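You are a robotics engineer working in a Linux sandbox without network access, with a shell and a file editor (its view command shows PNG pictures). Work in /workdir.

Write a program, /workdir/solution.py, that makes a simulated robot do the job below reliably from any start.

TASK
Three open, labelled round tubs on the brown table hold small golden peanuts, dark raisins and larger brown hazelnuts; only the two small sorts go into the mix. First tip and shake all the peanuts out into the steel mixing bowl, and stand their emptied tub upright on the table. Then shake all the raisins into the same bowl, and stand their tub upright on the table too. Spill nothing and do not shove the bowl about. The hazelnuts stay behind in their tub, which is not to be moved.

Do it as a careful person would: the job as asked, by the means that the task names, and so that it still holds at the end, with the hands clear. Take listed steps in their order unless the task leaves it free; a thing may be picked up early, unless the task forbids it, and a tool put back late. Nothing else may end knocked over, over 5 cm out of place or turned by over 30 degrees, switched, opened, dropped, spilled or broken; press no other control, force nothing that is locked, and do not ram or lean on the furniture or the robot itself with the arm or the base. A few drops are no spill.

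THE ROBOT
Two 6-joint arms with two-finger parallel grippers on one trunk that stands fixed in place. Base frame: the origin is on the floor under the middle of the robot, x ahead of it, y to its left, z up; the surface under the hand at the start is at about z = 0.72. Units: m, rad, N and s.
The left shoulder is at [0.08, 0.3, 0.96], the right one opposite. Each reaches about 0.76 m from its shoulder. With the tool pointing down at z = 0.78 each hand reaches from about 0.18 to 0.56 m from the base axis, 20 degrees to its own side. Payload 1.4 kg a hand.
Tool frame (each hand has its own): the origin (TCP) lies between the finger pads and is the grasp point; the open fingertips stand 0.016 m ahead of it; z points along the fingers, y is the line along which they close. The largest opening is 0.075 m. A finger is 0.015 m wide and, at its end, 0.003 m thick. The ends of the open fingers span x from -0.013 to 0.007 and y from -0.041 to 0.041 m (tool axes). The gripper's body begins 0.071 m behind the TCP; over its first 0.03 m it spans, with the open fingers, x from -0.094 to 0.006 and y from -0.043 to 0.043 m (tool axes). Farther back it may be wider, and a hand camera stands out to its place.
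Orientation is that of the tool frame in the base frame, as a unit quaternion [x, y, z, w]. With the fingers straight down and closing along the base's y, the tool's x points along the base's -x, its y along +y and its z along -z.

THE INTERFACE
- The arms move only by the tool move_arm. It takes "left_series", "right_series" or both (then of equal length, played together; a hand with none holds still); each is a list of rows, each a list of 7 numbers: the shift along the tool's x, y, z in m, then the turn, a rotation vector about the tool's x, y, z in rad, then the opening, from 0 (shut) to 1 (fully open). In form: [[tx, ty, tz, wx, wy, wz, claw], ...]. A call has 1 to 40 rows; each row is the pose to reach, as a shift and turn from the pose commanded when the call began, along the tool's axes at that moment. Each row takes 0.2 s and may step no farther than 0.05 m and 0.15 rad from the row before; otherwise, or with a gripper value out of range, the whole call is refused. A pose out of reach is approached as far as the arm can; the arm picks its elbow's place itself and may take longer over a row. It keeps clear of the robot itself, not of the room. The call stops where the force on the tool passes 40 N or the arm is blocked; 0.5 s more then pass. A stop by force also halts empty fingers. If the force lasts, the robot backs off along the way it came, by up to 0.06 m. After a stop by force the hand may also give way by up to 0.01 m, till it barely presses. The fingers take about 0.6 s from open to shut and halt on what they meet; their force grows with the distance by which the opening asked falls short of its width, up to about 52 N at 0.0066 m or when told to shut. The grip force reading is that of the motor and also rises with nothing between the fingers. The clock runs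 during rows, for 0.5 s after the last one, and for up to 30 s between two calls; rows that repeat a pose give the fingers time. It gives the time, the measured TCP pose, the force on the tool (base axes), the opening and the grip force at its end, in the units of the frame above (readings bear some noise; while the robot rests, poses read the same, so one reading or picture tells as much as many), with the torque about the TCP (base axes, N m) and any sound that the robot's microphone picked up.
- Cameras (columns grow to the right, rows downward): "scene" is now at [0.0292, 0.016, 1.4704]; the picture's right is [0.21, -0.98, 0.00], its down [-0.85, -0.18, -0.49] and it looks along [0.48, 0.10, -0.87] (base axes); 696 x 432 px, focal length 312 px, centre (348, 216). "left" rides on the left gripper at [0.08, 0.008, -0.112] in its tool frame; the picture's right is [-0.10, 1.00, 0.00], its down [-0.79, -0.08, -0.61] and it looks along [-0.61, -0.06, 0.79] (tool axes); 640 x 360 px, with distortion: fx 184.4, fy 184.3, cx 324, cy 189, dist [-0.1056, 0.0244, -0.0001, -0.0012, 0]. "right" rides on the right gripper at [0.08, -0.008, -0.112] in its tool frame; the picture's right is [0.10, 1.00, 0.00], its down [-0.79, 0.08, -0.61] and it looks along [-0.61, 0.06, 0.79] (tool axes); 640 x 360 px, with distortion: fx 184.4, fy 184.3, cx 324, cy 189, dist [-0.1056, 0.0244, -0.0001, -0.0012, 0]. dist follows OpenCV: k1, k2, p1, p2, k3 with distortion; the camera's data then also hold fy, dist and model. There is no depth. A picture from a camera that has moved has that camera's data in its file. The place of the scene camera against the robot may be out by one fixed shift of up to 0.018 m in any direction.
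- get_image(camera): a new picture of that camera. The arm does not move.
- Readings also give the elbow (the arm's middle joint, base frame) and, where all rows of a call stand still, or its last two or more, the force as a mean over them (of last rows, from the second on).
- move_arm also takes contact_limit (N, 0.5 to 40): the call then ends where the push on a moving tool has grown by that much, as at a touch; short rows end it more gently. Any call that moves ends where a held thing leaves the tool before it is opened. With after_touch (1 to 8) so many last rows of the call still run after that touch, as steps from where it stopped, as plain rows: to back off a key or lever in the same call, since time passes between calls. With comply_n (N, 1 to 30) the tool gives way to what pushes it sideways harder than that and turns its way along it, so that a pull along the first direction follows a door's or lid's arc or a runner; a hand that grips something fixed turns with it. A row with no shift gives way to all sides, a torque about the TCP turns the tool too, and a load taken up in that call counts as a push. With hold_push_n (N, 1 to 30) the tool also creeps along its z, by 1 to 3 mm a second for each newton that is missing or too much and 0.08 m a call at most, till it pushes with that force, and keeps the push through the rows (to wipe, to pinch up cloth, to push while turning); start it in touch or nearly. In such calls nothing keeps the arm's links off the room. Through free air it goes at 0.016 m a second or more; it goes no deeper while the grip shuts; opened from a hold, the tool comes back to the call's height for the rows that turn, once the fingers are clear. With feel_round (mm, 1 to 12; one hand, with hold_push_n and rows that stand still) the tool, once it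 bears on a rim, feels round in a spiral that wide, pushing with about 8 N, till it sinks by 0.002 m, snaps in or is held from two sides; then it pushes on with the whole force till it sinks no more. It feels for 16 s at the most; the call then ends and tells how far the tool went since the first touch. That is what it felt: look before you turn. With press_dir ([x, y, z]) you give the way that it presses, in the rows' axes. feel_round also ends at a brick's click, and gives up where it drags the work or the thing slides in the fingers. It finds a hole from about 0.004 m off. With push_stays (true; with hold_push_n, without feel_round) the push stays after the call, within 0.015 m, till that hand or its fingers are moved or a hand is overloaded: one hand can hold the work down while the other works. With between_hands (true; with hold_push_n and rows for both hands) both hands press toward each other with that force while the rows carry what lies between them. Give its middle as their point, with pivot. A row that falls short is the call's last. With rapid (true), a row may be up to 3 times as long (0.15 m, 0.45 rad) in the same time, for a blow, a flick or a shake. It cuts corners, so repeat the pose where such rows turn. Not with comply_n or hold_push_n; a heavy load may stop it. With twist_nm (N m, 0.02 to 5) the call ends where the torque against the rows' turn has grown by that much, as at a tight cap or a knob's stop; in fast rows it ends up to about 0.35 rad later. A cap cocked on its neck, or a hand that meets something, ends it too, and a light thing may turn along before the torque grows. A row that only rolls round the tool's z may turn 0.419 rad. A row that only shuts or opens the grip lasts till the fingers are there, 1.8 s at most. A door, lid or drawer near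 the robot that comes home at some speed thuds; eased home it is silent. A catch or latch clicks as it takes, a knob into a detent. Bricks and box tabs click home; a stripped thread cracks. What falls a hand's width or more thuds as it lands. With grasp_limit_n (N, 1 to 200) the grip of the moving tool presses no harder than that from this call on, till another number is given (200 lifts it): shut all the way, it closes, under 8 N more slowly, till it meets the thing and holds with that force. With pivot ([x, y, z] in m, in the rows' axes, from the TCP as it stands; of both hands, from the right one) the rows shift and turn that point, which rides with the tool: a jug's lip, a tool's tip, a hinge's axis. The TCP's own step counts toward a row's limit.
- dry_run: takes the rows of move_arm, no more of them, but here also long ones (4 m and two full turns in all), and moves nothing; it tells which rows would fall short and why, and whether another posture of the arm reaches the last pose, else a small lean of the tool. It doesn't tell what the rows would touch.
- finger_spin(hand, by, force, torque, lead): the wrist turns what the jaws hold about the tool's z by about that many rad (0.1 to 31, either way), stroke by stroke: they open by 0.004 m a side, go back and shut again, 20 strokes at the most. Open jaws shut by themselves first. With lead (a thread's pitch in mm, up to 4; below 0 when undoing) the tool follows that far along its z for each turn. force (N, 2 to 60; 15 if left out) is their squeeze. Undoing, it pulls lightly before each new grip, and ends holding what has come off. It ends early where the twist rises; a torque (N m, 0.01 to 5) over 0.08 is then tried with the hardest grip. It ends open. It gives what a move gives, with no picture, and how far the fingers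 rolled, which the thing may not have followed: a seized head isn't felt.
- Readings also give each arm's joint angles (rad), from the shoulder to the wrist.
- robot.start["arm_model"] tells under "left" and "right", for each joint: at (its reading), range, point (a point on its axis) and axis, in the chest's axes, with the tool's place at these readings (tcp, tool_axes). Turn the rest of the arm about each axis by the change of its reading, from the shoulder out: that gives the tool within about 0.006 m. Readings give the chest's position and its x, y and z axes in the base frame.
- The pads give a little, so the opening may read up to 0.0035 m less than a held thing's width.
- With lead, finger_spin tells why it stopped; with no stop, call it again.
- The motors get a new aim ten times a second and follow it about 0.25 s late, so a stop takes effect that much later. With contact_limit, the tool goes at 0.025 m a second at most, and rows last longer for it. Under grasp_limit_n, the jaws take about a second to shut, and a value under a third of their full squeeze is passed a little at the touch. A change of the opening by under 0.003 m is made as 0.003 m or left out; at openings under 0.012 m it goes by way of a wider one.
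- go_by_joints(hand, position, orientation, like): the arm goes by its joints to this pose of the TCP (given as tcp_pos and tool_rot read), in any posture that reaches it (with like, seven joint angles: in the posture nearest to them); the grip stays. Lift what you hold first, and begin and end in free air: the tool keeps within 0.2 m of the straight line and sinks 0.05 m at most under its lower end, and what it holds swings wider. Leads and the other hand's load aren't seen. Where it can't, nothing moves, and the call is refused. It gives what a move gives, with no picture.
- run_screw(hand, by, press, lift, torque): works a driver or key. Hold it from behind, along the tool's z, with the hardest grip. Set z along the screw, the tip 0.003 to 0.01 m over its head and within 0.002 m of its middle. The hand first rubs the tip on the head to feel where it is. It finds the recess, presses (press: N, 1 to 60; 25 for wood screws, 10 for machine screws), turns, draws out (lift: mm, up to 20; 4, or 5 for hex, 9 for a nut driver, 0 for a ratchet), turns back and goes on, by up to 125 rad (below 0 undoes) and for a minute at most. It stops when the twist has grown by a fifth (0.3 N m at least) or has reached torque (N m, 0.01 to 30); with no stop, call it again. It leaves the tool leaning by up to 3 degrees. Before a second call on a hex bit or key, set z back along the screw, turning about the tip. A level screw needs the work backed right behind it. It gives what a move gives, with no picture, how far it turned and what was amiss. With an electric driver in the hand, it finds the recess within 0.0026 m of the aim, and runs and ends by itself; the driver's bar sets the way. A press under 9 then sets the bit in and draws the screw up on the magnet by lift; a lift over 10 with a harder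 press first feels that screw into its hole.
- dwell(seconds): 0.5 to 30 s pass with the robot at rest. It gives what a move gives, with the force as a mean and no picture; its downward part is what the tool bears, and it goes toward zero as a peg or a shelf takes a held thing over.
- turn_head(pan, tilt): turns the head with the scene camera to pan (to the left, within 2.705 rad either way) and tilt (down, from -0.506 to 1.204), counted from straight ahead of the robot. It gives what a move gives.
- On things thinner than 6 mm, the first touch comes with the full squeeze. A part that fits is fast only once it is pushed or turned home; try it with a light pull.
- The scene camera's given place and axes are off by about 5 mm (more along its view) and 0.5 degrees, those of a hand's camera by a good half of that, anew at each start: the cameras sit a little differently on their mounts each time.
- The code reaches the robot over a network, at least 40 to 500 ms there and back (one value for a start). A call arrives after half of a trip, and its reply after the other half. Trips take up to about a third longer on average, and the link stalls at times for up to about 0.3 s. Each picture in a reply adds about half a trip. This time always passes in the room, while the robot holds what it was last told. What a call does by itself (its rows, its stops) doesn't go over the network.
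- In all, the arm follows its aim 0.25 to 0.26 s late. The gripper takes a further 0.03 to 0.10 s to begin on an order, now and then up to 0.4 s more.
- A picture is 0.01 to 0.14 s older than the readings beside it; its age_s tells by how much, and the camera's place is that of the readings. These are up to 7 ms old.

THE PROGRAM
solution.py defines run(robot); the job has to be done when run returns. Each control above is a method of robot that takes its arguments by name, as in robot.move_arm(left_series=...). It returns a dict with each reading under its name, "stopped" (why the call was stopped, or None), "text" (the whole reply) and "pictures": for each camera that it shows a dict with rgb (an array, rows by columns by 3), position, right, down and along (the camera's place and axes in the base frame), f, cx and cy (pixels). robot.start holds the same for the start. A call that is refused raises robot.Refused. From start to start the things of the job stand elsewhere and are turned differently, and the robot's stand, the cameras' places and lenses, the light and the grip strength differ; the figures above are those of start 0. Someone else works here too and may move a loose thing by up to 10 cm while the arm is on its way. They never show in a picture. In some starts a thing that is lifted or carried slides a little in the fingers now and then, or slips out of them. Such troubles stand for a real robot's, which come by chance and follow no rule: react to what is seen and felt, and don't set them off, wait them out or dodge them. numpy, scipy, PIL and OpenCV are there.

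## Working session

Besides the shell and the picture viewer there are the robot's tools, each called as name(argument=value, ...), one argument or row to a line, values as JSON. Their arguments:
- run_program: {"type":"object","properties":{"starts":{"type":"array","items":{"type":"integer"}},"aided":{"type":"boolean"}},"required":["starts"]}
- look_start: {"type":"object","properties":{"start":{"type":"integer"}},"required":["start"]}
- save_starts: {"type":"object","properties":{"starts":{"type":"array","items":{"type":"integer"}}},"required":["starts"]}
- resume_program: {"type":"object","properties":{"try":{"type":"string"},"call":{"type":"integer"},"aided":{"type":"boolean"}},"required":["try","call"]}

Start 0 reads:
t: 0.0
left_tcp_pos: [0.3971, 0.3005, 0.8848]
left_tool_rot: [0.0, 1.0, -0.004, 0.001]
left_ft_force: [-0.1, 0.0, -0.1]
left_ft_torque: [0.01, 0.0, -0.02]
left_finger_gap: 0.0749
left_gripper_force: 0.2
left_joint angles: [-0.003, 0.466, 0.0, 1.628, 1.045, 1.564, -0.005]
left_elbow: [0.1989, 0.3011, 1.1959]
right_tcp_pos: [0.3974, -0.3003, 0.8844]
right_tool_rot: [0.0, 1.0, 0.002, 0.001]
right_ft_force: [-0.3, -0.5, -0.1]
right_ft_torque: [0.02, -0.03, 0.0]
right_finger_gap: 0.0749
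right_gripper_force: 0.0
right_joint angles: [-0.003, 0.468, 0.0, 1.628, 1.044, 1.566, -0.003]
right_elbow: [0.199, -0.3, 1.1959]
chest position: [-0.0001, 0.0001, 0.9601]
chest axes: [[1.0, 0.0, 0.0], [0.0, 1.0, 0.0], [0.0, 0.0, 1.0]]
head pan, tilt: [0.209, 1.054]
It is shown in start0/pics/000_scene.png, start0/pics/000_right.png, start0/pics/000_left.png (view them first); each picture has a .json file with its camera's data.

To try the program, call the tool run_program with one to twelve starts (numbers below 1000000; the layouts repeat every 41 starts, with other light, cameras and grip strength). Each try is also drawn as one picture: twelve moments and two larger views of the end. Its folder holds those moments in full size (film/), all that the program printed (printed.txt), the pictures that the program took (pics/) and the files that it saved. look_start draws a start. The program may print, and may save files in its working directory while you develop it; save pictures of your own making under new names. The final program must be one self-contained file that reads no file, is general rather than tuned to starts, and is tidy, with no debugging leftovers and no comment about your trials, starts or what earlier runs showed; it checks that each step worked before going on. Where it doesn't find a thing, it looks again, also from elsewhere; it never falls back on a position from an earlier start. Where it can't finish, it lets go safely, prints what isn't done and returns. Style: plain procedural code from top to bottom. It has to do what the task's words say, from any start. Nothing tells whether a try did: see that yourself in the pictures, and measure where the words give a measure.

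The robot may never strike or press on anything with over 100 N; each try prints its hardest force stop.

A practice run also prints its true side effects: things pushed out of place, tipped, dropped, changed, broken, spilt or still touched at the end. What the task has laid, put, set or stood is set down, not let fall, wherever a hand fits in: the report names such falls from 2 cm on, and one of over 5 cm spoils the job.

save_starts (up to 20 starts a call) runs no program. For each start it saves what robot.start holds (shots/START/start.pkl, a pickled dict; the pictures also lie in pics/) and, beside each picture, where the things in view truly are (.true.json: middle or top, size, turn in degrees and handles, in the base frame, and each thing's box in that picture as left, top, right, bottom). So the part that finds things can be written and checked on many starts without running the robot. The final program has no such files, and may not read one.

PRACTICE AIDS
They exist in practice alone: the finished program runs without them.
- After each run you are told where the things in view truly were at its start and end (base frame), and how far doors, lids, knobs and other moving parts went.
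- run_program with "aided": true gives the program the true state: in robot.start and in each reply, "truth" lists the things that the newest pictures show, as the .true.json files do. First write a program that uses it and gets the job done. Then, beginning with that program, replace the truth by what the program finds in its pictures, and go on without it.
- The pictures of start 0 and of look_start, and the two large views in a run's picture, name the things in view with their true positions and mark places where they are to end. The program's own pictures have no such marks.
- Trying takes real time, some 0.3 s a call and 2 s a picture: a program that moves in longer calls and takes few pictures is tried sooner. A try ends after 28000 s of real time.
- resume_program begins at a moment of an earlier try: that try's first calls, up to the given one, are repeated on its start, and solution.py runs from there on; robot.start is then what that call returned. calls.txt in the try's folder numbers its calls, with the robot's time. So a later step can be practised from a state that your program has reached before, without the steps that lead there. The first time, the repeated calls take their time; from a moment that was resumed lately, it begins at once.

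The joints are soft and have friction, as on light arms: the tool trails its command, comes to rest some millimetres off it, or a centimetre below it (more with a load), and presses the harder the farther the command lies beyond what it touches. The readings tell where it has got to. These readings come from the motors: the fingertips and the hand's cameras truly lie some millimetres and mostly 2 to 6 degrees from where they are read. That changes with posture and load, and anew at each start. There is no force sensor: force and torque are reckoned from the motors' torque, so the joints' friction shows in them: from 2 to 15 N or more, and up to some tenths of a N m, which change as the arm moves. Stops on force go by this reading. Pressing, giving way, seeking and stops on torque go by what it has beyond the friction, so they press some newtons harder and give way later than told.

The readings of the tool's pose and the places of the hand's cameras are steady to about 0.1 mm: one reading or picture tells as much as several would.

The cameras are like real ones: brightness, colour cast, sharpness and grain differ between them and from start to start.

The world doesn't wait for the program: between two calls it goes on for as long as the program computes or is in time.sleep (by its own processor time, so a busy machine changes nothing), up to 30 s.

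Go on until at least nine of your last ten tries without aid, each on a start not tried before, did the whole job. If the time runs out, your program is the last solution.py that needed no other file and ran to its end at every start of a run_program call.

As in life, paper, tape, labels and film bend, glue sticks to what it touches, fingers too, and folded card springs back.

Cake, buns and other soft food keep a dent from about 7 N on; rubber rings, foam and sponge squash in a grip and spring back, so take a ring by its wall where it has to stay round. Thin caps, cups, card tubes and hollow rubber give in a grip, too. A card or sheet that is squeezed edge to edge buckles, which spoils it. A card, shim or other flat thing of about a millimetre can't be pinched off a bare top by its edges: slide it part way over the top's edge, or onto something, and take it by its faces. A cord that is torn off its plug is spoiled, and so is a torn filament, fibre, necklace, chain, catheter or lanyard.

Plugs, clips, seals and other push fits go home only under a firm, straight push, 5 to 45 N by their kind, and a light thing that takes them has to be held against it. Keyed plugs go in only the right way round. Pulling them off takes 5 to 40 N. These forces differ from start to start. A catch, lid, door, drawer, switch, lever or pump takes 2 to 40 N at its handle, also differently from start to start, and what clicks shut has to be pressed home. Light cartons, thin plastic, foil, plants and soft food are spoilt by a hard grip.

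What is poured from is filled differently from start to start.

```bash
cd /workdir; ls -laR . | head -50; cat start0/pics/*.json; nproc; python3 -c "import sys,numpy,scipy,cv2;print(sys.version,numpy.__version__,scipy.__version__,cv2.__version__)"
```

```text
.:
total 16
drwxr-xr-x  4 agent agent 4096 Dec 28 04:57 .
drwxr-xr-x 22 root  root  4096 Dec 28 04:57 ..
drwxr-xr-x  2 agent agent 4096 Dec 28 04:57 pics
drwxr-xr-x  3 agent agent 4096 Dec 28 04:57 start0

./pics:
total 8
drwxr-xr-x 2 agent agent 4096 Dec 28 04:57 .
drwxr-xr-x 4 agent agent 4096 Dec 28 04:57 ..

./start0:
total 12
drwxr-xr-x 3 agent agent 4096 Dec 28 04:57 .
drwxr-xr-x 4 agent agent 4096 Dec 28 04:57 ..
drwxr-xr-x 2 agent agent 4096 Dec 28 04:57 pics

./start0/pics:
total 1068
drwxr-xr-x 2 agent agent   4096 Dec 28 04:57 .
drwxr-xr-x 3 agent agent   4096 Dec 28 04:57 ..
-rw-r--r-- 1 agent agent    278 Jan  1  1970 000_left.json
-rw-r--r-- 1 agent agent 295139 Jan  1  1970 000_left.png
-rw-r--r-- 1 agent agent    278 Jan  1  1970 000_right.json
-rw-r--r-- 1 agent agent 298187 Jan  1  1970 000_right.png
-rw-r--r-- 1 agent agent    196 Jan  1  1970 000_scene.json
-rw-r--r-- 1 agent agent 473776 Jan  1  1970 000_scene.png
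{"position": [0.3168, 0.3095, 0.9957], "right": [0.0991, 0.995, -0.0084], "down": [0.7859, -0.073, 0.6141], "along": [0.6103, -0.0675, -0.7893], "f": 184.4, "cx": 324.0, "cy": 189.0, "fy": 184.3, "dist": [-0.1056, 0.0244, -0.0001, -0.0012, 0], "model": "radial", "age_s": 0.034}{"position": [0.3169, -0.3088, 0.9955], "right": [-0.097, 0.9953, 0.0036], "down": [0.7861, 0.0744, 0.6138], "along": [0.6106, 0.0624, -0.7895], "f": 184.4, "cx": 324.0, "cy": 189.0, "fy": 184.3, "dist": [-0.1056, 0.0244, -0.0001, -0.0012, 0], "model": "radial", "age_s": 0.036}{"position": [0.0292, 0.016, 1.4704], "right": [0.2083, -0.9781, 0.0], "down": [-0.8501, -0.1811, -0.4945], "along": [0.4836, 0.103, -0.8692], "f": 312.4, "cx": 348.0, "cy": 216.0, "age_s": 0.036}2
3.13.15 (main, Aug  5 2026, 12:25:43) [GCC 15.3.0] 2.3.5 1.16.1 4.12.0
```

View /workdir/start0/pics/000_scene.png

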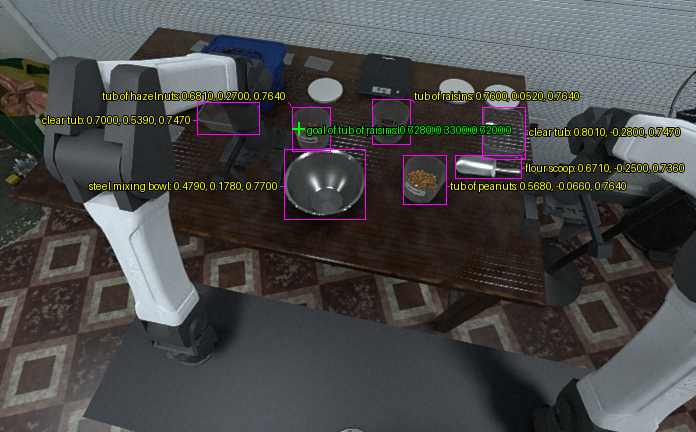

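View /workdir/start0/pics/000_right.png

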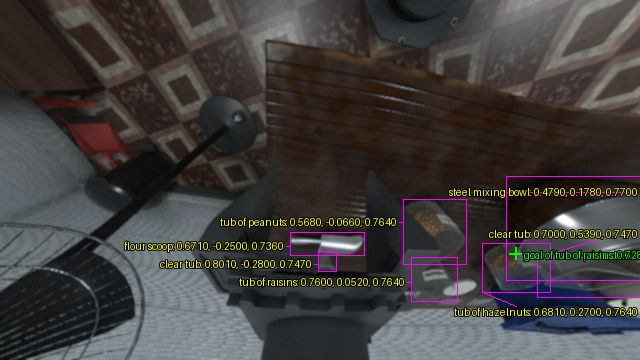

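View /workdir/start0/pics/000_left.png

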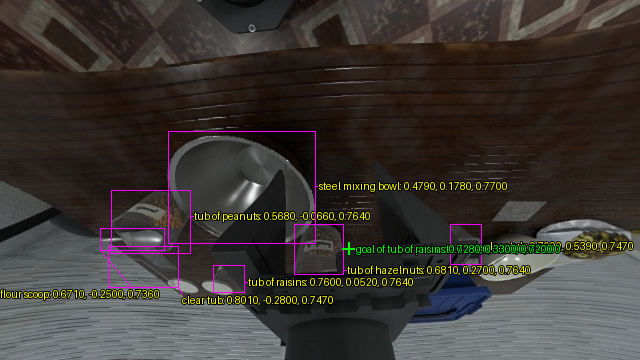

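save_starts(
  starts=[0,1,2,3,4,5,6,7,8,9,10,11,12,13,14,15,16,17,18,19],
)

```text
shots/0: start.pkl, pics/000_scene.true.json, pics/000_right.true.json, pics/000_left.true.json
shots/1: start.pkl, pics/000_scene.true.json, pics/000_right.true.json, pics/000_left.true.json
shots/2: start.pkl, pics/000_scene.true.json, pics/000_right.true.json, pics/000_left.true.json
shots/3: start.pkl, pics/000_scene.true.json, pics/000_right.true.json, pics/000_left.true.json
shots/4: start.pkl, pics/000_scene.true.json, pics/000_right.true.json, pics/000_left.true.json
shots/5: start.pkl, pics/000_scene.true.json, pics/000_right.true.json, pics/000_left.true.json
shots/6: start.pkl, pics/000_scene.true.json, pics/000_right.true.json, pics/000_left.true.json
shots/7: start.pkl, pics/000_scene.true.json, pics/000_right.true.json, pics/000_left.true.json
shots/8: start.pkl, pics/000_scene.true.json, pics/000_right.true.json, pics/000_left.true.json
shots/9: start.pkl, pics/000_scene.true.json, pics/000_right.true.json, pics/000_left.true.json
shots/10: start.pkl, pics/000_scene.true.json, pics/000_right.true.json, pics/000_left.true.json
shots/11: start.pkl, pics/000_scene.true.json, pics/000_right.true.json, pics/000_left.true.json
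shots/12: start.pkl, pics/000_scene.true.json, pics/000_right.true.json, pics/000_left.true.json
shots/13: start.pkl, pics/000_scene.true.json, pics/000_right.true.json, pics/000_left.true.json
shots/14: start.pkl, pics/000_scene.true.json, pics/000_right.true.json, pics/000_left.true.json
shots/15: start.pkl, pics/000_scene.true.json, pics/000_right.true.json, pics/000_left.true.json
shots/16: start.pkl, pics/000_scene.true.json, pics/000_right.true.json, pics/000_left.true.json
shots/17: start.pkl, pics/000_scene.true.json, pics/000_right.true.json, pics/000_left.true.json
shots/18: start.pkl, pics/000_scene.true.json, pics/000_right.true.json, pics/000_left.true.json
shots/19: start.pkl, pics/000_scene.true.json, pics/000_right.true.json, pics/000_left.true.json
```

```bash
cd /workdir; ls shots/0 shots/0/pics; cat shots/0/pics/000_scene.true.json; python3 -c "
import pickle
d=pickle.load(open('shots/0/start.pkl','rb'))
for k,v in d.items():
    if k=='pictures':
        for c,p in v.items(): print(c,{a:(b.shape if a=='rgb' else b) for a,b in p.items()})
    else: print(k,':',v)
"
```

```text
shots/0:
pics
start.pkl

shots/0/pics:
000_left.json
000_left.png
000_left.true.json
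000_right.json
000_right.png
000_right.true.json
000_scene.json
000_scene.png
000_scene.true.json
{"time_s": 0.0, "things": [{"name": "tub of peanuts", "centre": [0.568, -0.066, 0.764], "size": [0.109, 0.106, 0.088], "yaw": -114.0, "tilt": 0, "foot_top_z": [0.72, 0.808], "box": [403, 155, 446, 204]}, {"name": "steel mixing bowl", "centre": [0.479, 0.178, 0.77], "size": [0.2, 0.197, 0.1], "yaw": 1.0, "tilt": 0, "foot_top_z": [0.72, 0.82], "box": [284, 149, 365, 219]}, {"name": "brown table", "top": [0.728, 0.33, 0.72], "size": [1.42, 0.815], "yaw": -90.0}, {"name": "tub of raisins", "centre": [0.76, 0.052, 0.764], "size": [0.109, 0.106, 0.088], "yaw": -73.0, "tilt": 0, "foot_top_z": [0.72, 0.808], "box": [372, 99, 410, 144]}, {"name": "tub of hazelnuts", "centre": [0.681, 0.27, 0.764], "size": [0.109, 0.106, 0.088], "yaw": -90.0, "tilt": 0, "foot_top_z": [0.72, 0.808], "box": [292, 107, 330, 151]}, {"name": "flour scoop", "centre": [0.671, -0.25, 0.736], "size": [0.175, 0.06, 0.033], "yaw": -90.0, "tilt": 0, "foot_top_z": [0.72, 0.753], "handles": [[0.672, -0.302, 0.74]], "box": [455, 155, 521, 178]}, {"name": "clear tub", "centre": [0.7, 0.539, 0.747], "size": [0.171, 0.119, 0.055], "yaw": -90.0, "tilt": 0, "foot_top_z": [0.72, 0.775], "box": [197, 102, 259, 134]}, {"name": "clear tub", "centre": [0.801, -0.28, 0.747], "size": [0.171, 0.119, 0.055], "yaw": 0.0, "tilt": 0, "foot_top_z": [0.72, 0.775], "box": [482, 107, 525, 159]}]}stopped : None
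text : t: 0.0
left_tcp_pos: [0.3971, 0.3005, 0.8848]
left_tool_rot: [0.0, 1.0, -0.004, 0.001]
left_ft_force: [-0.1, 0.0, -0.1]
left_ft_torque: [0.01, 0.0, -0.02]
left_finger_gap: 0.0749
left_gripper_force: 0.2
left_joint angles: [-0.003, 0.466, 0.0, 1.628, 1.045, 1.564, -0.005]
left_elbow: [0.1989, 0.3011, 1.1959]
right_tcp_pos: [0.3974, -0.3003, 0.8844]
right_tool_rot: [0.0, 1.0, 0.002, 0.001]
right_ft_force: [-0.3, -0.5, -0.1]
right_ft_torque: [0.02, -0.03, 0.0]
right_finger_gap: 0.0749
right_gripper_force: 0.0
right_joint angles: [-0.003, 0.468, 0.0, 1.628, 1.044, 1.566, -0.003]
right_elbow: [0.199, -0.3, 1.1959]
chest position: [-0.0001, 0.0001, 0.9601]
chest axes: [[1.0, 0.0, 0.0], [0.0, 1.0, 0.0], [0.0, 0.0, 1.0]]
head pan, tilt: [0.209, 1.054]
t : 0.0
left_tcp_pos : [0.3971, 0.3005, 0.8848]
left_tool_rot : [0.0, 1.0, -0.004, 0.001]
left_ft_force : [-0.1, 0.0, -0.1]
left_ft_torque : [0.01, 0.0, -0.02]
left_finger_gap : 0.0749
left_gripper_force : 0.2
left_joint angles : [-0.003, 0.466, 0.0, 1.628, 1.045, 1.564, -0.005]
left_elbow : [0.1989, 0.3011, 1.1959]
right_tcp_pos : [0.3974, -0.3003, 0.8844]
right_tool_rot : [0.0, 1.0, 0.002, 0.001]
right_ft_force : [-0.3, -0.5, -0.1]
right_ft_torque : [0.02, -0.03, 0.0]
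right_finger_gap : 0.0749
right_gripper_force : 0.0
right_joint angles : [-0.003, 0.468, 0.0, 1.628, 1.044, 1.566, -0.003]
right_elbow : [0.199, -0.3, 1.1959]
chest position : [-0.0001, 0.0001, 0.9601]
chest axes : [[1.0, 0.0, 0.0], [0.0, 1.0, 0.0], [0.0, 0.0, 1.0]]
head pan, tilt : [0.209, 1.054]
scene {'position': array([0.0292, 0.016 , 1.4704]), 'right': array([ 0.2083, -0.9781,  0.    ]), 'down': array([-0.8501, -0.1811, -0.4945]), 'along': array([ 0.4836,  0.103 , -0.8692]), 'f': 312.4, 'cx': 348.0, 'cy': 216.0, 'age_s': 0.036, 'rgb': (432, 696, 3)}
right {'position': array([ 0.3169, -0.3088,  0.9955]), 'right': array([-0.097 ,  0.9953,  0.0036]), 'down': array([0.7861, 0.0744, 0.6138]), 'along': array([ 0.6106,  0.0624, -0.7895]), 'f': 184.4, 'cx': 324.0, 'cy': 189.0, 'fy': 184.3, 'dist': array([-1.056e-01,  2.440e-02, -1.000e-04, -1.200e-03,  0.000e+00]), 'model': 'radial', 'age_s': 0.036, 'rgb': (360, 640, 3)}
left {'position': array([0.3168, 0.3095, 0.9957]), 'right': array([ 0.0991,  0.995 , -0.0084]), 'down': array([ 0.7859, -0.073 ,  0.6141]), 'along': array([ 0.6103, -0.0675, -0.7893]), 'f': 184.4, 'cx': 324.0, 'cy': 189.0, 'fy': 184.3, 'dist': array([-1.056e-01,  2.440e-02, -1.000e-04, -1.200e-03,  0.000e+00]), 'model': 'radial', 'age_s': 0.034, 'rgb': (360, 640, 3)}
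arm_model : {'left': {'at': [-0.00419, 0.46565, 0.0, 1.62822, 1.04615, 1.56434, -0.00506], 'range': [[-2.58309, 3.01942], [-1.53589, 2.05949], [0.0, 0.0], [0.03491, 3.05433], [-1.53589, 1.53589], [0.03491, 3.10669], [-2.05949, 2.05949]], 'point': [[0.06, 0.3, -0.0409], [0.08, 0.3001, 0.0], [0.08, 0.3001, 0.0], [0.1985, 0.3006, 0.2359], [0.4408, 0.3016, 0.1655], [0.4804, 0.3018, 0.0915], [0.4409, 0.3014, 0.0562]], 'axis': [[0.0, 0.0, -1.0], [-0.0042, 1.0, 0.0], [0.0, 0.0, 0.0], [-0.0042, 1.0, 0.0], [-0.0042, 1.0, 0.0], [1.0, 0.0042, 0.0015], [-0.0015, 0.0064, 1.0]], 'slides': [False, False, False, False, False, False, False], 'tcp': [0.3971, 0.3006, -0.0749], 'tool_axes': [[-1.0, 0.0008, -0.0015], [0.0008, 1.0, -0.0064], [0.0015, -0.0064, -1.0]]}, 'right': {'at': [-0.00367, 0.46757, 0.0, 1.62839, 1.04388, 1.56486, -0.00401], 'range': [[-2.58309, 3.01942], [-1.53589, 2.05949], [0.0, 0.0], [0.03491, 3.05433], [-1.53589, 1.53589], [0.03491, 3.10669], [-2.05949, 2.05949]], 'point': [[0.06, -0.3, -0.0409], [0.08, -0.3, 0.0], [0.08, -0.3, 0.0], [0.199, -0.3005, 0.2357], [0.4411, -0.3014, 0.1647], [0.4807, -0.3015, 0.0908], [0.4412, -0.3012, 0.0554]], 'axis': [[0.0, 0.0, 1.0], [0.0037, 1.0, 0.0], [0.0, 0.0, 0.0], [0.0037, 1.0, 0.0], [0.0037, 1.0, 0.0], [-1.0, 0.0037, -0.0017], [0.0017, 0.0058, -1.0]], 'slides': [False, False, False, False, False, False, False], 'tcp': [0.3975, -0.3004, -0.0757], 'tool_axes': [[-1.0, -0.0003, -0.0017], [-0.0003, 1.0, 0.0058], [0.0017, 0.0058, -1.0]]}}
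```

save_starts(
  starts=[20,21,22,23,24,25,26,27,28,29,30],
)

```text
shots/20: start.pkl, pics/000_scene.true.json, pics/000_right.true.json, pics/000_left.true.json
shots/21: start.pkl, pics/000_scene.true.json, pics/000_right.true.json, pics/000_left.true.json
shots/22: start.pkl, pics/000_scene.true.json, pics/000_right.true.json, pics/000_left.true.json
shots/23: start.pkl, pics/000_scene.true.json, pics/000_right.true.json, pics/000_left.true.json
shots/24: start.pkl, pics/000_scene.true.json, pics/000_right.true.json, pics/000_left.true.json
shots/25: start.pkl, pics/000_scene.true.json, pics/000_right.true.json, pics/000_left.true.json
shots/26: start.pkl, pics/000_scene.true.json, pics/000_right.true.json, pics/000_left.true.json
shots/27: start.pkl, pics/000_scene.true.json, pics/000_right.true.json, pics/000_left.true.json
shots/28: start.pkl, pics/000_scene.true.json, pics/000_right.true.json, pics/000_left.true.json
shots/29: start.pkl, pics/000_scene.true.json, pics/000_right.true.json, pics/000_left.true.json
shots/30: start.pkl, pics/000_scene.true.json, pics/000_right.true.json, pics/000_left.true.json
```

```bash
cd /workdir; mkdir -p dev; cat > dev/show.py <<'E'
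import pickle,json,numpy as np,cv2,sys
for s in range(31):
    d=pickle.load(open(f'shots/{s}/start.pkl','rb'))
    th={}
    for c in ('scene','left','right'):
        for t in json.load(open(f'shots/{s}/pics/000_{c}.true.json'))['things']:
            th[(t['name'],tuple(t.get('centre',t.get('top'))))]=t
    print(s,d['head pan, tilt'],d['left_tcp_pos'],d['right_tcp_pos'],round(d['pictures']['scene']['f']))
    for k,t in sorted(th.items()):
        print('    ',k[0],k[1],t['size'],t['yaw'])
E
python3 dev/show.py | head -150
python3 - <<'E'
import pickle,numpy as np,cv2
for g in range(3):
    ims=[]
    for s in range(g*6,g*6+6):
        d=pickle.load(open(f'shots/{s}/start.pkl','rb'))
        im=d['pictures']['scene']['rgb'][:,:,::-1].copy()
        cv2.putText(im,str(s),(5,25),0,0.8,(0,255,255),2)
        ims.append(im)
    cv2.imwrite(f'dev/m{g}.png',np.vstack([np.hstack(ims[i:i+2]) for i in (0,2,4)]))
E
```

```text
0 [0.209, 1.054] [0.3971, 0.3005, 0.8848] [0.3974, -0.3003, 0.8844] 312
     brown table (0.728, 0.33, 0.72) [1.42, 0.815] -90.0
     clear tub (0.7, 0.539, 0.747) [0.171, 0.119, 0.055] -90.0
     clear tub (0.801, -0.28, 0.747) [0.171, 0.119, 0.055] 0.0
     flour scoop (0.671, -0.25, 0.736) [0.175, 0.06, 0.033] -90.0
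     steel mixing bowl (0.479, 0.178, 0.77) [0.2, 0.197, 0.1] 1.0
     tub of hazelnuts (0.681, 0.27, 0.764) [0.109, 0.106, 0.088] -90.0
     tub of peanuts (0.568, -0.066, 0.764) [0.109, 0.106, 0.088] -114.0
     tub of raisins (0.76, 0.052, 0.764) [0.109, 0.106, 0.088] -73.0
1 [-0.016, 1.044] [0.3961, 0.2992, 0.8886] [0.398, -0.3027, 0.8846] 334
     brown table (0.728, 0.38, 0.72) [1.42, 0.815] -90.0
     clear tub (0.7, 0.589, 0.747) [0.171, 0.119, 0.055] -90.0
     clear tub (0.769, -0.23, 0.747) [0.171, 0.119, 0.055] 0.0
     flour scoop (0.639, -0.2, 0.736) [0.175, 0.06, 0.033] -90.0
     steel mixing bowl (0.437, 0.194, 0.77) [0.2, 0.197, 0.1] 21.0
     tub of hazelnuts (0.649, 0.32, 0.764) [0.109, 0.106, 0.088] -90.0
     tub of peanuts (0.5, -0.145, 0.764) [0.109, 0.106, 0.088] 136.0
     tub of raisins (0.67, 0.142, 0.764) [0.109, 0.106, 0.088] -173.0
2 [0.005, 1.033] [0.3977, 0.3008, 0.8846] [0.3977, -0.2984, 0.8841] 322
     brown table (0.678, 0.33, 0.72) [1.42, 0.815] -90.0
     clear tub (0.651, 0.539, 0.747) [0.171, 0.119, 0.055] -90.0
     clear tub (0.8, -0.232, 0.747) [0.171, 0.119, 0.055] 0.0
     flour scoop (0.67, -0.202, 0.736) [0.175, 0.06, 0.033] -90.0Traceback (most recent call last):
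  File "/workdir/dev/show.py", line 10, in <module>
    print('    ',k[0],k[1],t['size'],t['yaw'])
                           ~^^^^^^^^
KeyError: 'size'
```

View /workdir/dev/m0.png

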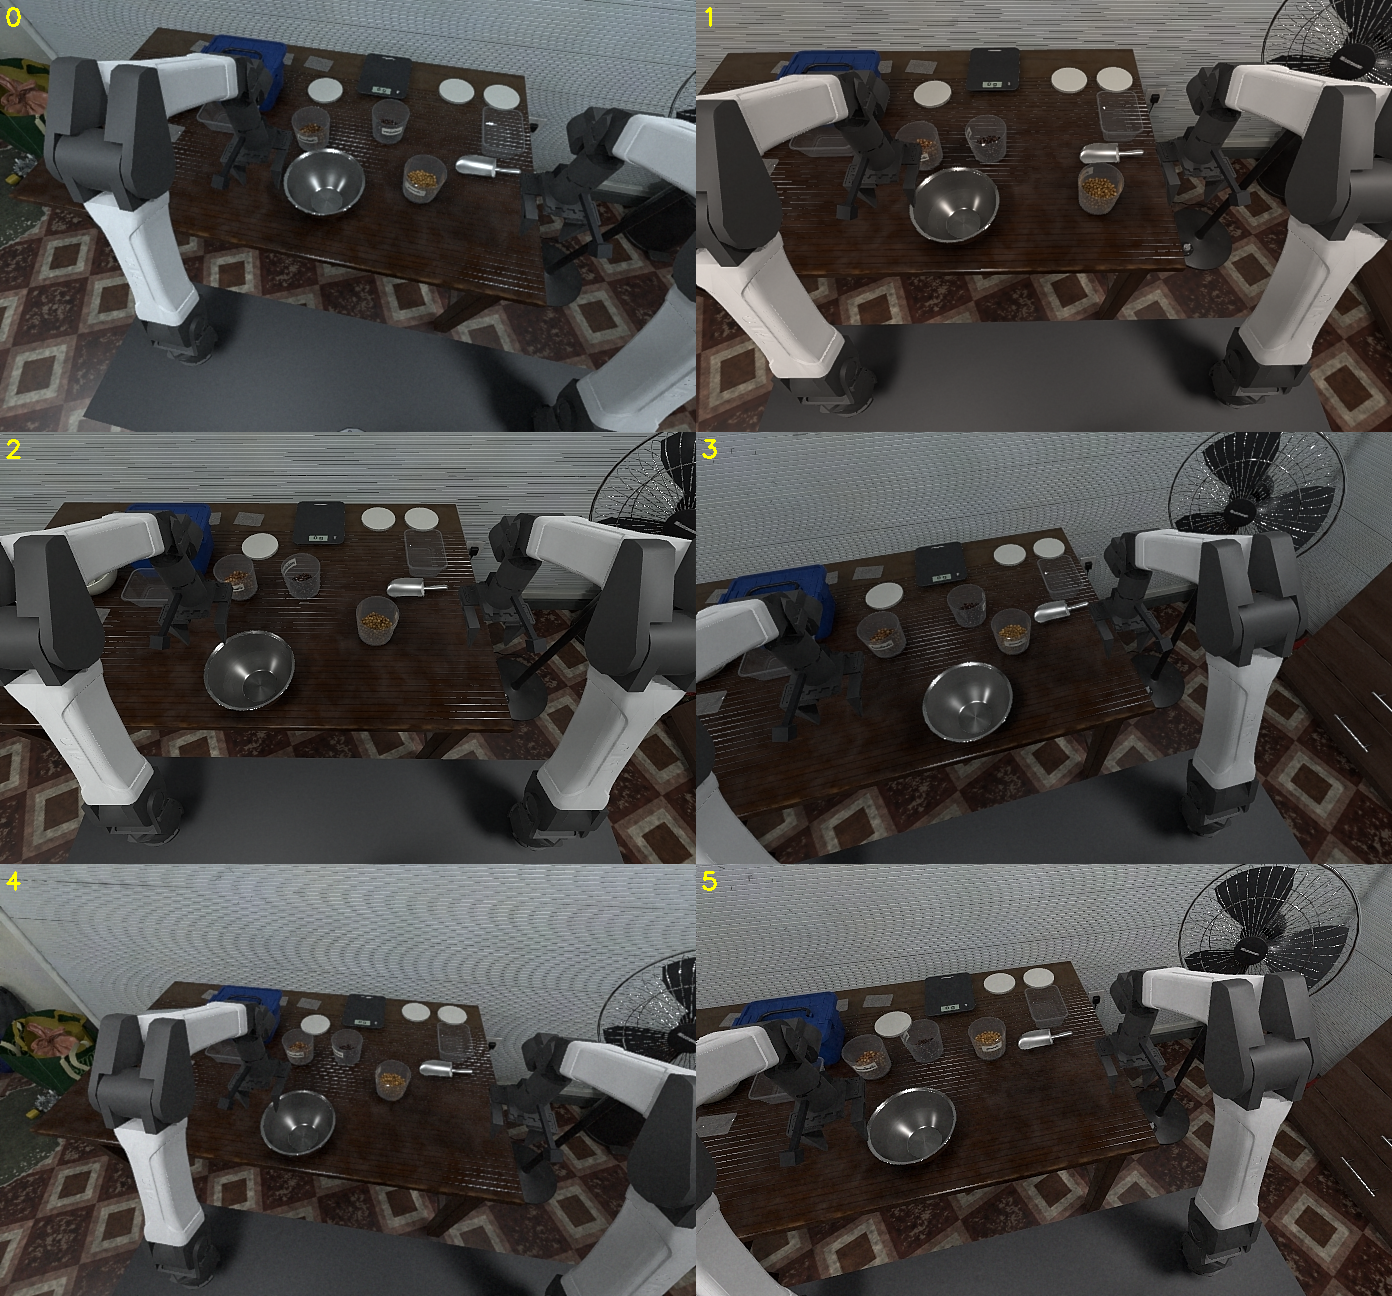

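```bash
cd /workdir; cat > dev/show.py <<'E'
import pickle,json,numpy as np,cv2,sys
names=set()
for s in range(31):
    d=pickle.load(open(f'shots/{s}/start.pkl','rb'))
    th={}
    for c in ('scene','left','right'):
        for t in json.load(open(f'shots/{s}/pics/000_{c}.true.json'))['things']:
            th[t['name']]=t
            names.add((t['name'],tuple(t.get('size',()))))
    o=f"{s:2d} f{round(d['pictures']['scene']['f'])} "
    for k in ('steel mixing bowl','tub of peanuts','tub of raisins','tub of hazelnuts','flour scoop'):
        t=th.get(k)
        o+=f" {k.split()[-1][:4]} {t['centre'][0]:.3f},{t['centre'][1]:+.3f}" if t else ' -- '
    print(o,th['brown table']['top'],th['brown table']['yaw'], d['left_tcp_pos'][2])
for n in sorted(names): print(n)
E
python3 dev/show.py
python3 - <<'E'
import pickle,numpy as np,cv2
ims=[]
for s in (1,2):
    d=pickle.load(open(f'shots/{s}/start.pkl','rb'))
    im=d['pictures']['scene']['rgb'][:,:,::-1].copy()
    ims.append(cv2.resize(im[100:280,180:460],None,fx=4,fy=4,interpolation=cv2.INTER_CUBIC))
cv2.imwrite('dev/z.png',np.vstack(ims))
E
```

```text
 0 f312  bowl 0.479,+0.178 pean 0.568,-0.066 rais 0.760,+0.052 haze 0.681,+0.270 scoo 0.671,-0.250 [0.728, 0.33, 0.72] -90.0 0.8848
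 1 f334  bowl 0.437,+0.194 pean 0.500,-0.145 rais 0.670,+0.142 haze 0.649,+0.320 scoo 0.639,-0.200 [0.728, 0.38, 0.72] -90.0 0.8886
 2 f322  bowl 0.365,+0.217 pean 0.528,-0.075 rais 0.684,+0.132 haze 0.680,+0.318 scoo 0.670,-0.202 [0.678, 0.33, 0.72] -90.0 0.8846
 3 f320  bowl 0.405,+0.060 pean 0.612,-0.080 rais 0.745,+0.027 haze 0.694,+0.270 scoo 0.684,-0.250 [0.728, 0.33, 0.72] -90.0 0.8861
 4 f280  bowl 0.408,+0.214 pean 0.621,-0.031 rais 0.751,+0.134 haze 0.730,+0.304 scoo 0.720,-0.216 [0.728, 0.33, 0.72] -90.0 0.8849
 5 f319  bowl 0.451,+0.193 pean 0.728,-0.011 rais 0.760,+0.179 haze 0.730,+0.334 scoo 0.720,-0.186 [0.728, 0.33, 0.72] -90.0 0.8852
 6 f330  bowl 0.349,+0.203 pean 0.590,+0.011 rais 0.674,+0.205 haze 0.680,+0.340 scoo 0.670,-0.180 [0.678, 0.33, 0.72] -90.0 0.8863
 7 f274  bowl 0.446,+0.144 pean 0.546,-0.108 rais 0.686,+0.137 haze 0.722,+0.270 scoo 0.712,-0.250 [0.678, 0.33, 0.72] -90.0 0.8855
 8 f311  bowl 0.439,+0.077 pean 0.773,-0.035 rais 0.687,+0.103 haze 0.776,+0.320 scoo 0.766,-0.200 [0.728, 0.38, 0.72] -90.0 0.8851
 9 f293  bowl 0.462,+0.275 pean 0.533,+0.047 rais 0.710,+0.138 haze 0.738,+0.320 scoo 0.728,-0.200 [0.778, 0.38, 0.72] -90.0 0.886
10 f338  bowl 0.360,+0.167 pean 0.441,-0.148 rais 0.709,+0.075 haze 0.627,+0.270 scoo 0.617,-0.250 [0.678, 0.33, 0.72] -90.0 0.8851
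11 f360  bowl 0.412,-0.062 pean 0.619,-0.113 rais 0.699,+0.046 haze 0.671,+0.220 scoo 0.661,-0.300 [0.728, 0.28, 0.72] -90.0 0.8856
12 f286  bowl 0.524,+0.192 pean 0.711,-0.114 rais 0.754,+0.086 haze 0.730,+0.238 scoo 0.720,-0.282 [0.728, 0.33, 0.72] -90.0 0.8849
13 f298  bowl 0.424,+0.172 pean 0.619,-0.073 rais 0.695,+0.101 haze 0.678,+0.270 scoo 0.668,-0.250 [0.728, 0.33, 0.72] -90.0 0.8851
14 f277  bowl 0.477,+0.241 pean 0.609,-0.076 rais 0.768,+0.014 haze 0.780,+0.327 scoo 0.770,-0.193 [0.778, 0.33, 0.72] -90.0 0.8858
15 f314  bowl 0.410,-0.034 pean 0.601,-0.130 rais 0.629,+0.004 haze 0.684,+0.220 scoo 0.674,-0.300 [0.728, 0.28, 0.72] -90.0 0.8854
16 f330  bowl 0.287,-0.212 pean 0.213,-0.441 rais 0.542,-0.395 haze 0.629,-0.247 scoo 0.255,-0.608 [0.712, -0.246, 0.72] -135.0 0.8733
17 f279  bowl 0.383,+0.196 pean 0.511,-0.098 rais 0.646,+0.063 haze 0.643,+0.320 scoo 0.633,-0.200 [0.678, 0.38, 0.72] -90.0 0.8847
18 f304  bowl 0.440,+0.085 pean 0.458,-0.130 rais 0.719,-0.053 haze 0.668,+0.220 scoo 0.658,-0.300 [0.728, 0.28, 0.72] -90.0 0.8844
19 f357  bowl 0.526,+0.233 pean 0.621,-0.130 rais 0.761,+0.097 haze 0.780,+0.321 scoo 0.770,-0.199 [0.778, 0.33, 0.72] -90.0 0.8849
20 f313  bowl 0.402,+0.184 pean 0.441,-0.182 rais 0.650,+0.110 haze 0.628,+0.270 scoo 0.618,-0.250 [0.678, 0.33, 0.72] -90.0 0.8857
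21 f280  bowl 0.418,+0.112 pean 0.560,-0.136 rais 0.685,+0.089 haze 0.697,+0.220 scoo 0.687,-0.300 [0.728, 0.28, 0.72] -90.0 0.8847
22 f296  bowl 0.488,+0.200 pean 0.703,+0.040 rais 0.727,+0.173 haze 0.780,+0.393 scoo 0.770,-0.127 [0.778, 0.38, 0.72] -90.0 0.8848
23 f359  bowl 0.398,+0.142 pean 0.546,-0.193 rais 0.669,+0.049 haze 0.713,+0.220 scoo 0.703,-0.300 [0.678, 0.28, 0.72] -90.0 0.8886
24 f336  bowl 0.491,+0.102 pean 0.777,+0.041 rais 0.766,+0.193 haze 0.780,+0.377 scoo 0.770,-0.143 [0.778, 0.38, 0.72] -90.0 0.8946
25 f298  bowl 0.397,+0.045 pean 0.611,-0.065 rais 0.745,+0.144 haze 0.727,+0.320 scoo 0.717,-0.200 [0.678, 0.38, 0.72] -90.0 0.8879
26 f277  bowl 0.547,-0.189 pean 0.709,-0.070 rais 0.740,+0.157 haze 0.583,+0.238 --  [0.564, 0.253, 0.72] -45.0 0.8844
27 f330  bowl 0.437,+0.215 pean 0.550,-0.125 rais 0.668,+0.126 haze 0.687,+0.270 scoo 0.677,-0.250 [0.728, 0.33, 0.72] -90.0 0.8844
28 f289  bowl 0.432,+0.161 pean 0.578,-0.180 rais 0.694,+0.129 haze 0.688,+0.270 scoo 0.678,-0.250 [0.728, 0.33, 0.72] -90.0 0.8847
29 f258  bowl 0.396,+0.237 pean 0.499,-0.092 rais 0.655,+0.183 haze 0.680,+0.326 scoo 0.670,-0.194 [0.678, 0.33, 0.72] -90.0 0.8863
30 f323  bowl 0.397,+0.091 pean 0.597,-0.061 rais 0.737,+0.023 haze 0.680,+0.288 scoo 0.670,-0.232 [0.678, 0.38, 0.72] -90.0 0.8923
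('bowl', (0.164, 0.164, 0.071))
('brown table', (1.42, 0.815))
('clear tub', (0.171, 0.119, 0.055))
('flour scoop', (0.175, 0.06, 0.033))
('hazelnuts tub lid', (0.118, 0.117, 0.009))
('left box latch', ())
('right box latch', ())
('small zip bag', ())
('spoon', (0.161, 0.039, 0.017))
('steel mixing bowl', (0.2, 0.197, 0.1))
('storage box', (0.237, 0.199, 0.12))
('storage box handle', ())
('storage box lid', (0.248, 0.21, 0.02))
('tub of hazelnuts', (0.109, 0.106, 0.088))
('tub of peanuts', (0.109, 0.106, 0.088))
('tub of raisins', (0.109, 0.106, 0.088))
```

View /workdir/dev/z.png

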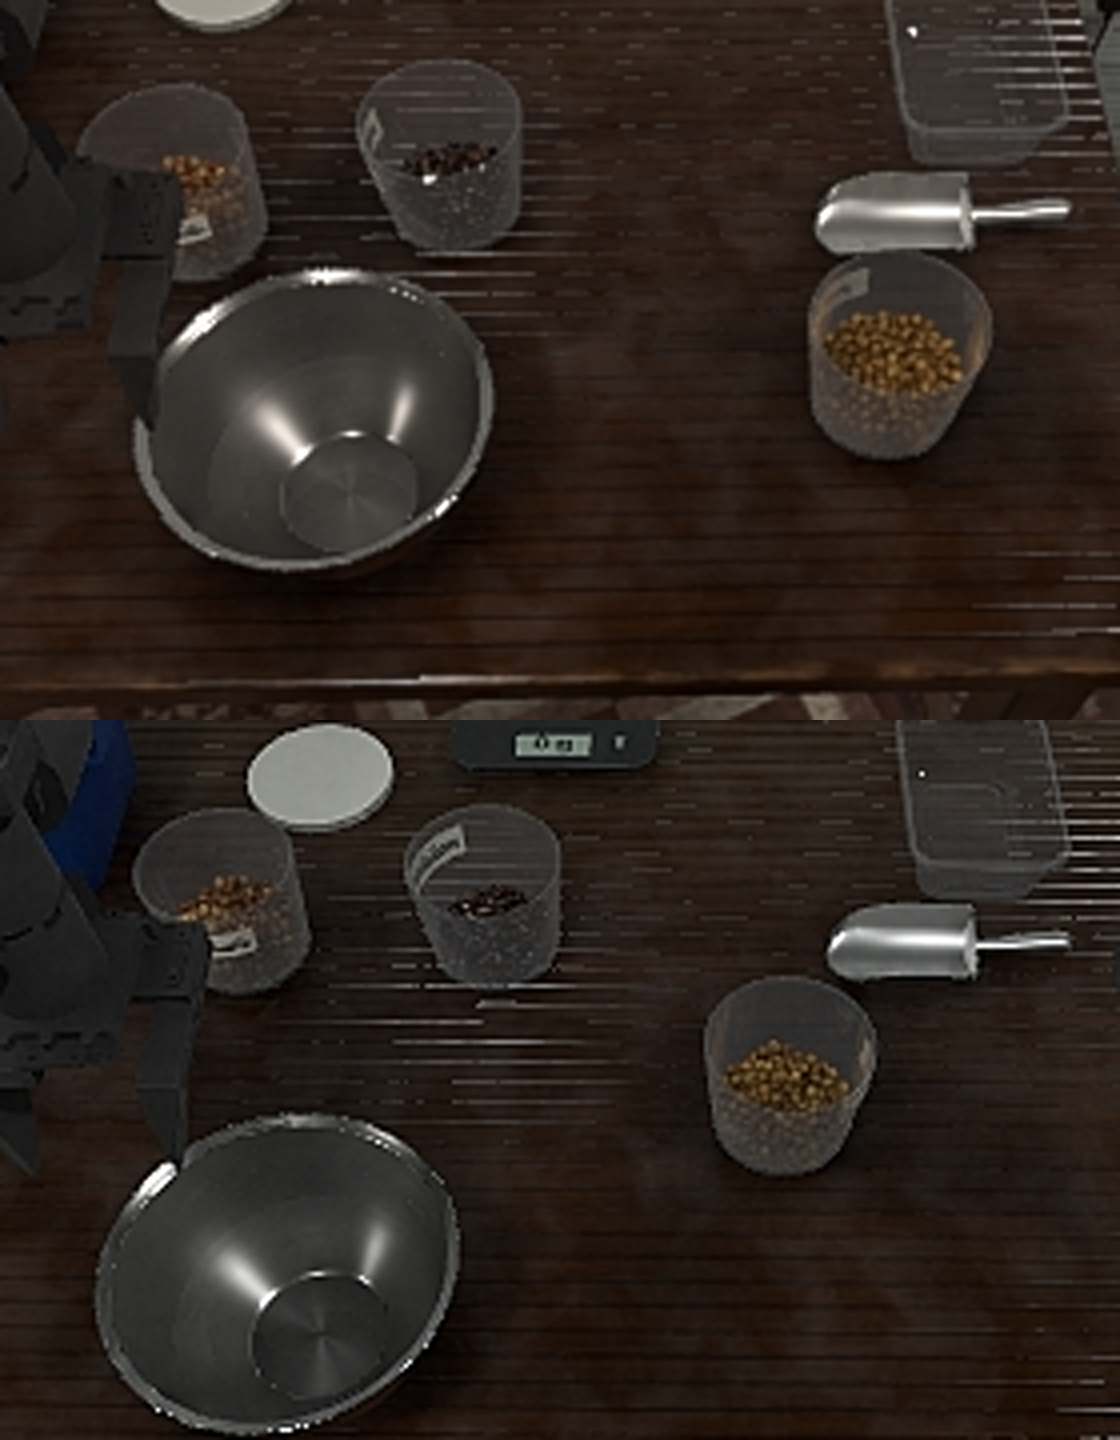

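```bash
cd /workdir; python3 - <<'E'
import pickle,numpy as np,cv2
ims=[]
for s in (16,26,8,24,11,29):
    d=pickle.load(open(f'shots/{s}/start.pkl','rb'))
    im=d['pictures']['scene']['rgb'][:,:,::-1].copy()
    cv2.putText(im,str(s),(5,25),0,0.8,(0,255,255),2)
    ims.append(im)
    print(s,d['text'][:700],d['head pan, tilt'],d['chest position'],d['chest axes'])
cv2.imwrite(f'dev/m0.png',np.vstack([np.hstack(ims[i:i+2]) for i in (0,2,4)]))
ims=[]
for s in (1,2,16,26):
    d=pickle.load(open(f'shots/{s}/start.pkl','rb'))
    for c in ('left','right'):
        im=d['pictures'][c]['rgb'][:,:,::-1].copy()
        ims.append(im)
cv2.imwrite(f'dev/m1.png',np.vstack([np.hstack(ims[i:i+2]) for i in (0,2,4,6)]))
E
```

```text
16 t: 0.0
left_tcp_pos: [0.2406, 0.3129, 0.8733]
left_tool_rot: [0.134, 0.933, 0.047, 0.331]
left_ft_force: [-0.6, 0.2, -0.6]
left_ft_torque: [-0.06, -0.03, -0.01]
left_finger_gap: 0.0749
left_gripper_force: 0.0
left_joint angles: [-0.003, -0.904, 0.0, 2.861, 0.504, 1.569, -0.288]
left_elbow: [-0.1269, 0.299, 1.123]
right_tcp_pos: [0.2422, -0.314, 0.8747]
right_tool_rot: [-0.134, 0.932, -0.055, 0.333]
right_ft_force: [0.4, 0.7, 0.4]
right_ft_torque: [0.01, 0.0, -0.01]
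right_finger_gap: 0.0749
right_gripper_force: 0.2
right_joint angles: [0.009, -0.904, 0.0, 2.859, 0.497, 1.59, -0.284]
right_elbow: [-0.1281, -0.3019, 1.1231]
chest position: [-0.0001, 0.0001, 0.96]
chest axes: [[1.0, 0.0, 0.0], [ [-0.62, 0.953] [-0.0001, 0.0001, 0.96] [[1.0, 0.0, 0.0], [0.0, 1.0, 0.0], [0.0, 0.0, 1.0]]
26 t: 0.0
left_tcp_pos: [0.397, 0.3, 0.8844]
left_tool_rot: [0.001, 1.0, -0.003, 0.0]
left_ft_force: [-0.5, -0.6, 0.4]
left_ft_torque: [0.02, -0.01, 0.01]
left_finger_gap: 0.0749
left_gripper_force: 0.1
left_joint angles: [-0.003, 0.468, 0.0, 1.628, 1.045, 1.564, -0.003]
left_elbow: [0.1991, 0.2999, 1.1958]
right_tcp_pos: [0.394, -0.3028, 0.8843]
right_tool_rot: [-0.001, 1.0, -0.003, -0.006]
right_ft_force: [-1.0, 0.0, 0.4]
right_ft_torque: [0.0, 0.04, 0.02]
right_finger_gap: 0.0749
right_gripper_force: 0.0
right_joint angles: [-0.003, 0.469, 0.0, 1.628, 1.056, 1.578, -0.005]
right_elbow: [0.1988, -0.3012, 1.1949]
chest position: [0.0, -0.0, 0.9602]
chest axes: [[1.0, 0.0, 0.0], [0.0, 1.0, 0.0] [0.45, 1.176] [0.0, -0.0, 0.9602] [[1.0, 0.0, 0.0], [0.0, 1.0, 0.0], [0.0, 0.0, 1.0]]
8 t: 0.0
left_tcp_pos: [0.398, 0.3031, 0.8851]
left_tool_rot: [0.0, 1.0, 0.004, 0.003]
left_ft_force: [-0.5, 0.4, -0.2]
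left_ft_torque: [0.03, 0.01, -0.01]
left_finger_gap: 0.075
left_gripper_force: 0.0
left_joint angles: [-0.005, 0.466, 0.0, 1.627, 1.044, 1.578, -0.003]
left_elbow: [0.1991, 0.301, 1.196]
right_tcp_pos: [0.3965, -0.2994, 0.8844]
right_tool_rot: [-0.005, 1.0, -0.003, -0.001]
right_ft_force: [0.1, 0.5, -0.6]
right_ft_torque: [0.04, -0.03, -0.02]
right_finger_gap: 0.075
right_gripper_force: 0.1
right_joint angles: [0.005, 0.468, 0.0, 1.628, 1.047, 1.576, -0.005]
right_elbow: [0.1989, -0.2992, 1.1961]
chest position: [-0.0, -0.0001, 0.96]
chest axes: [[1.0, 0.0, 0.0], [0.0, 1.0, 0 [0.182, 0.984] [-0.0, -0.0001, 0.96] [[1.0, 0.0, 0.0], [0.0, 1.0, 0.0], [0.0, 0.0, 1.0]]
24 t: 0.0
left_tcp_pos: [0.4007, 0.2992, 0.8946]
left_tool_rot: [0.004, 1.0, 0.001, 0.007]
left_ft_force: [-1.1, -0.7, -0.2]
left_ft_torque: [0.01, -0.01, -0.01]
left_finger_gap: 0.0749
left_gripper_force: 0.0
left_joint angles: [0.003, 0.457, 0.0, 1.6, 1.07, 1.573, -0.005]
left_elbow: [0.1971, 0.2992, 1.197]
right_tcp_pos: [0.3977, -0.3003, 0.885]
right_tool_rot: [-0.001, 1.0, 0.003, 0.003]
right_ft_force: [0.7, 0.0, 0.0]
right_ft_torque: [0.04, -0.02, 0.0]
right_finger_gap: 0.0749
right_gripper_force: 0.1
right_joint angles: [-0.003, 0.466, 0.0, 1.628, 1.044, 1.566, -0.005]
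right_elbow: [0.1983, -0.2999, 1.196]
chest position: [0.0, 0.0, 0.9599]
chest axes: [[1.0, 0.0, 0.0], [0.0, 1.0, 0.0],  [-0.124, 0.885] [0.0, 0.0, 0.9599] [[1.0, 0.0, 0.0], [0.0, 1.0, 0.0], [0.0, 0.0, 1.0]]
11 t: 0.0
left_tcp_pos: [0.3977, 0.2978, 0.8856]
left_tool_rot: [0.004, 1.0, -0.004, 0.002]
left_ft_force: [-0.3, -0.9, 0.3]
left_ft_torque: [-0.01, -0.03, 0.04]
left_finger_gap: 0.0749
left_gripper_force: 0.1
left_joint angles: [0.003, 0.466, 0.0, 1.627, 1.045, 1.564, -0.005]
left_elbow: [0.1989, 0.2989, 1.1959]
right_tcp_pos: [0.3982, -0.3002, 0.8845]
right_tool_rot: [0.0, 1.0, 0.003, 0.003]
right_ft_force: [-0.9, -0.8, -0.3]
right_ft_torque: [-0.02, 0.01, -0.02]
right_finger_gap: 0.0749
right_gripper_force: 0.1
right_joint angles: [-0.003, 0.468, 0.0, 1.628, 1.04, 1.564, -0.003]
right_elbow: [0.1992, -0.2999, 1.1961]
chest position: [-0.0, -0.0001, 0.9599]
chest axes: [[1.0, 0.0, 0.0], [0.0, [-0.333, 1.147] [-0.0, -0.0001, 0.9599] [[1.0, 0.0, 0.0], [0.0, 1.0, 0.0], [0.0, 0.0, 1.0]]
29 t: 0.0
left_tcp_pos: [0.3985, 0.3008, 0.8863]
left_tool_rot: [0.0, 1.0, -0.004, 0.004]
left_ft_force: [0.2, -0.8, 0.0]
left_ft_torque: [-0.02, 0.01, 0.01]
left_finger_gap: 0.0749
left_gripper_force: 0.0
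left_joint angles: [-0.005, 0.464, 0.0, 1.623, 1.047, 1.564, -0.005]
left_elbow: [0.198, 0.3011, 1.1959]
right_tcp_pos: [0.3967, -0.2999, 0.885]
right_tool_rot: [-0.004, 1.0, -0.004, 0.0]
right_ft_force: [0.7, 0.8, -0.1]
right_ft_torque: [-0.04, 0.02, 0.01]
right_finger_gap: 0.0749
right_gripper_force: 0.1
right_joint angles: [0.003, 0.466, 0.0, 1.628, 1.047, 1.578, -0.003]
right_elbow: [0.199, -0.2991, 1.1961]
chest position: [0.0001, 0.0, 0.9601]
chest axes: [[1.0, 0.0, 0.0], [0.0, 1.0, 0.0 [-0.272, 1.114] [0.0001, 0.0, 0.9601] [[1.0, 0.0, 0.0], [0.0, 1.0, 0.0], [0.0, 0.0, 1.0]]
```

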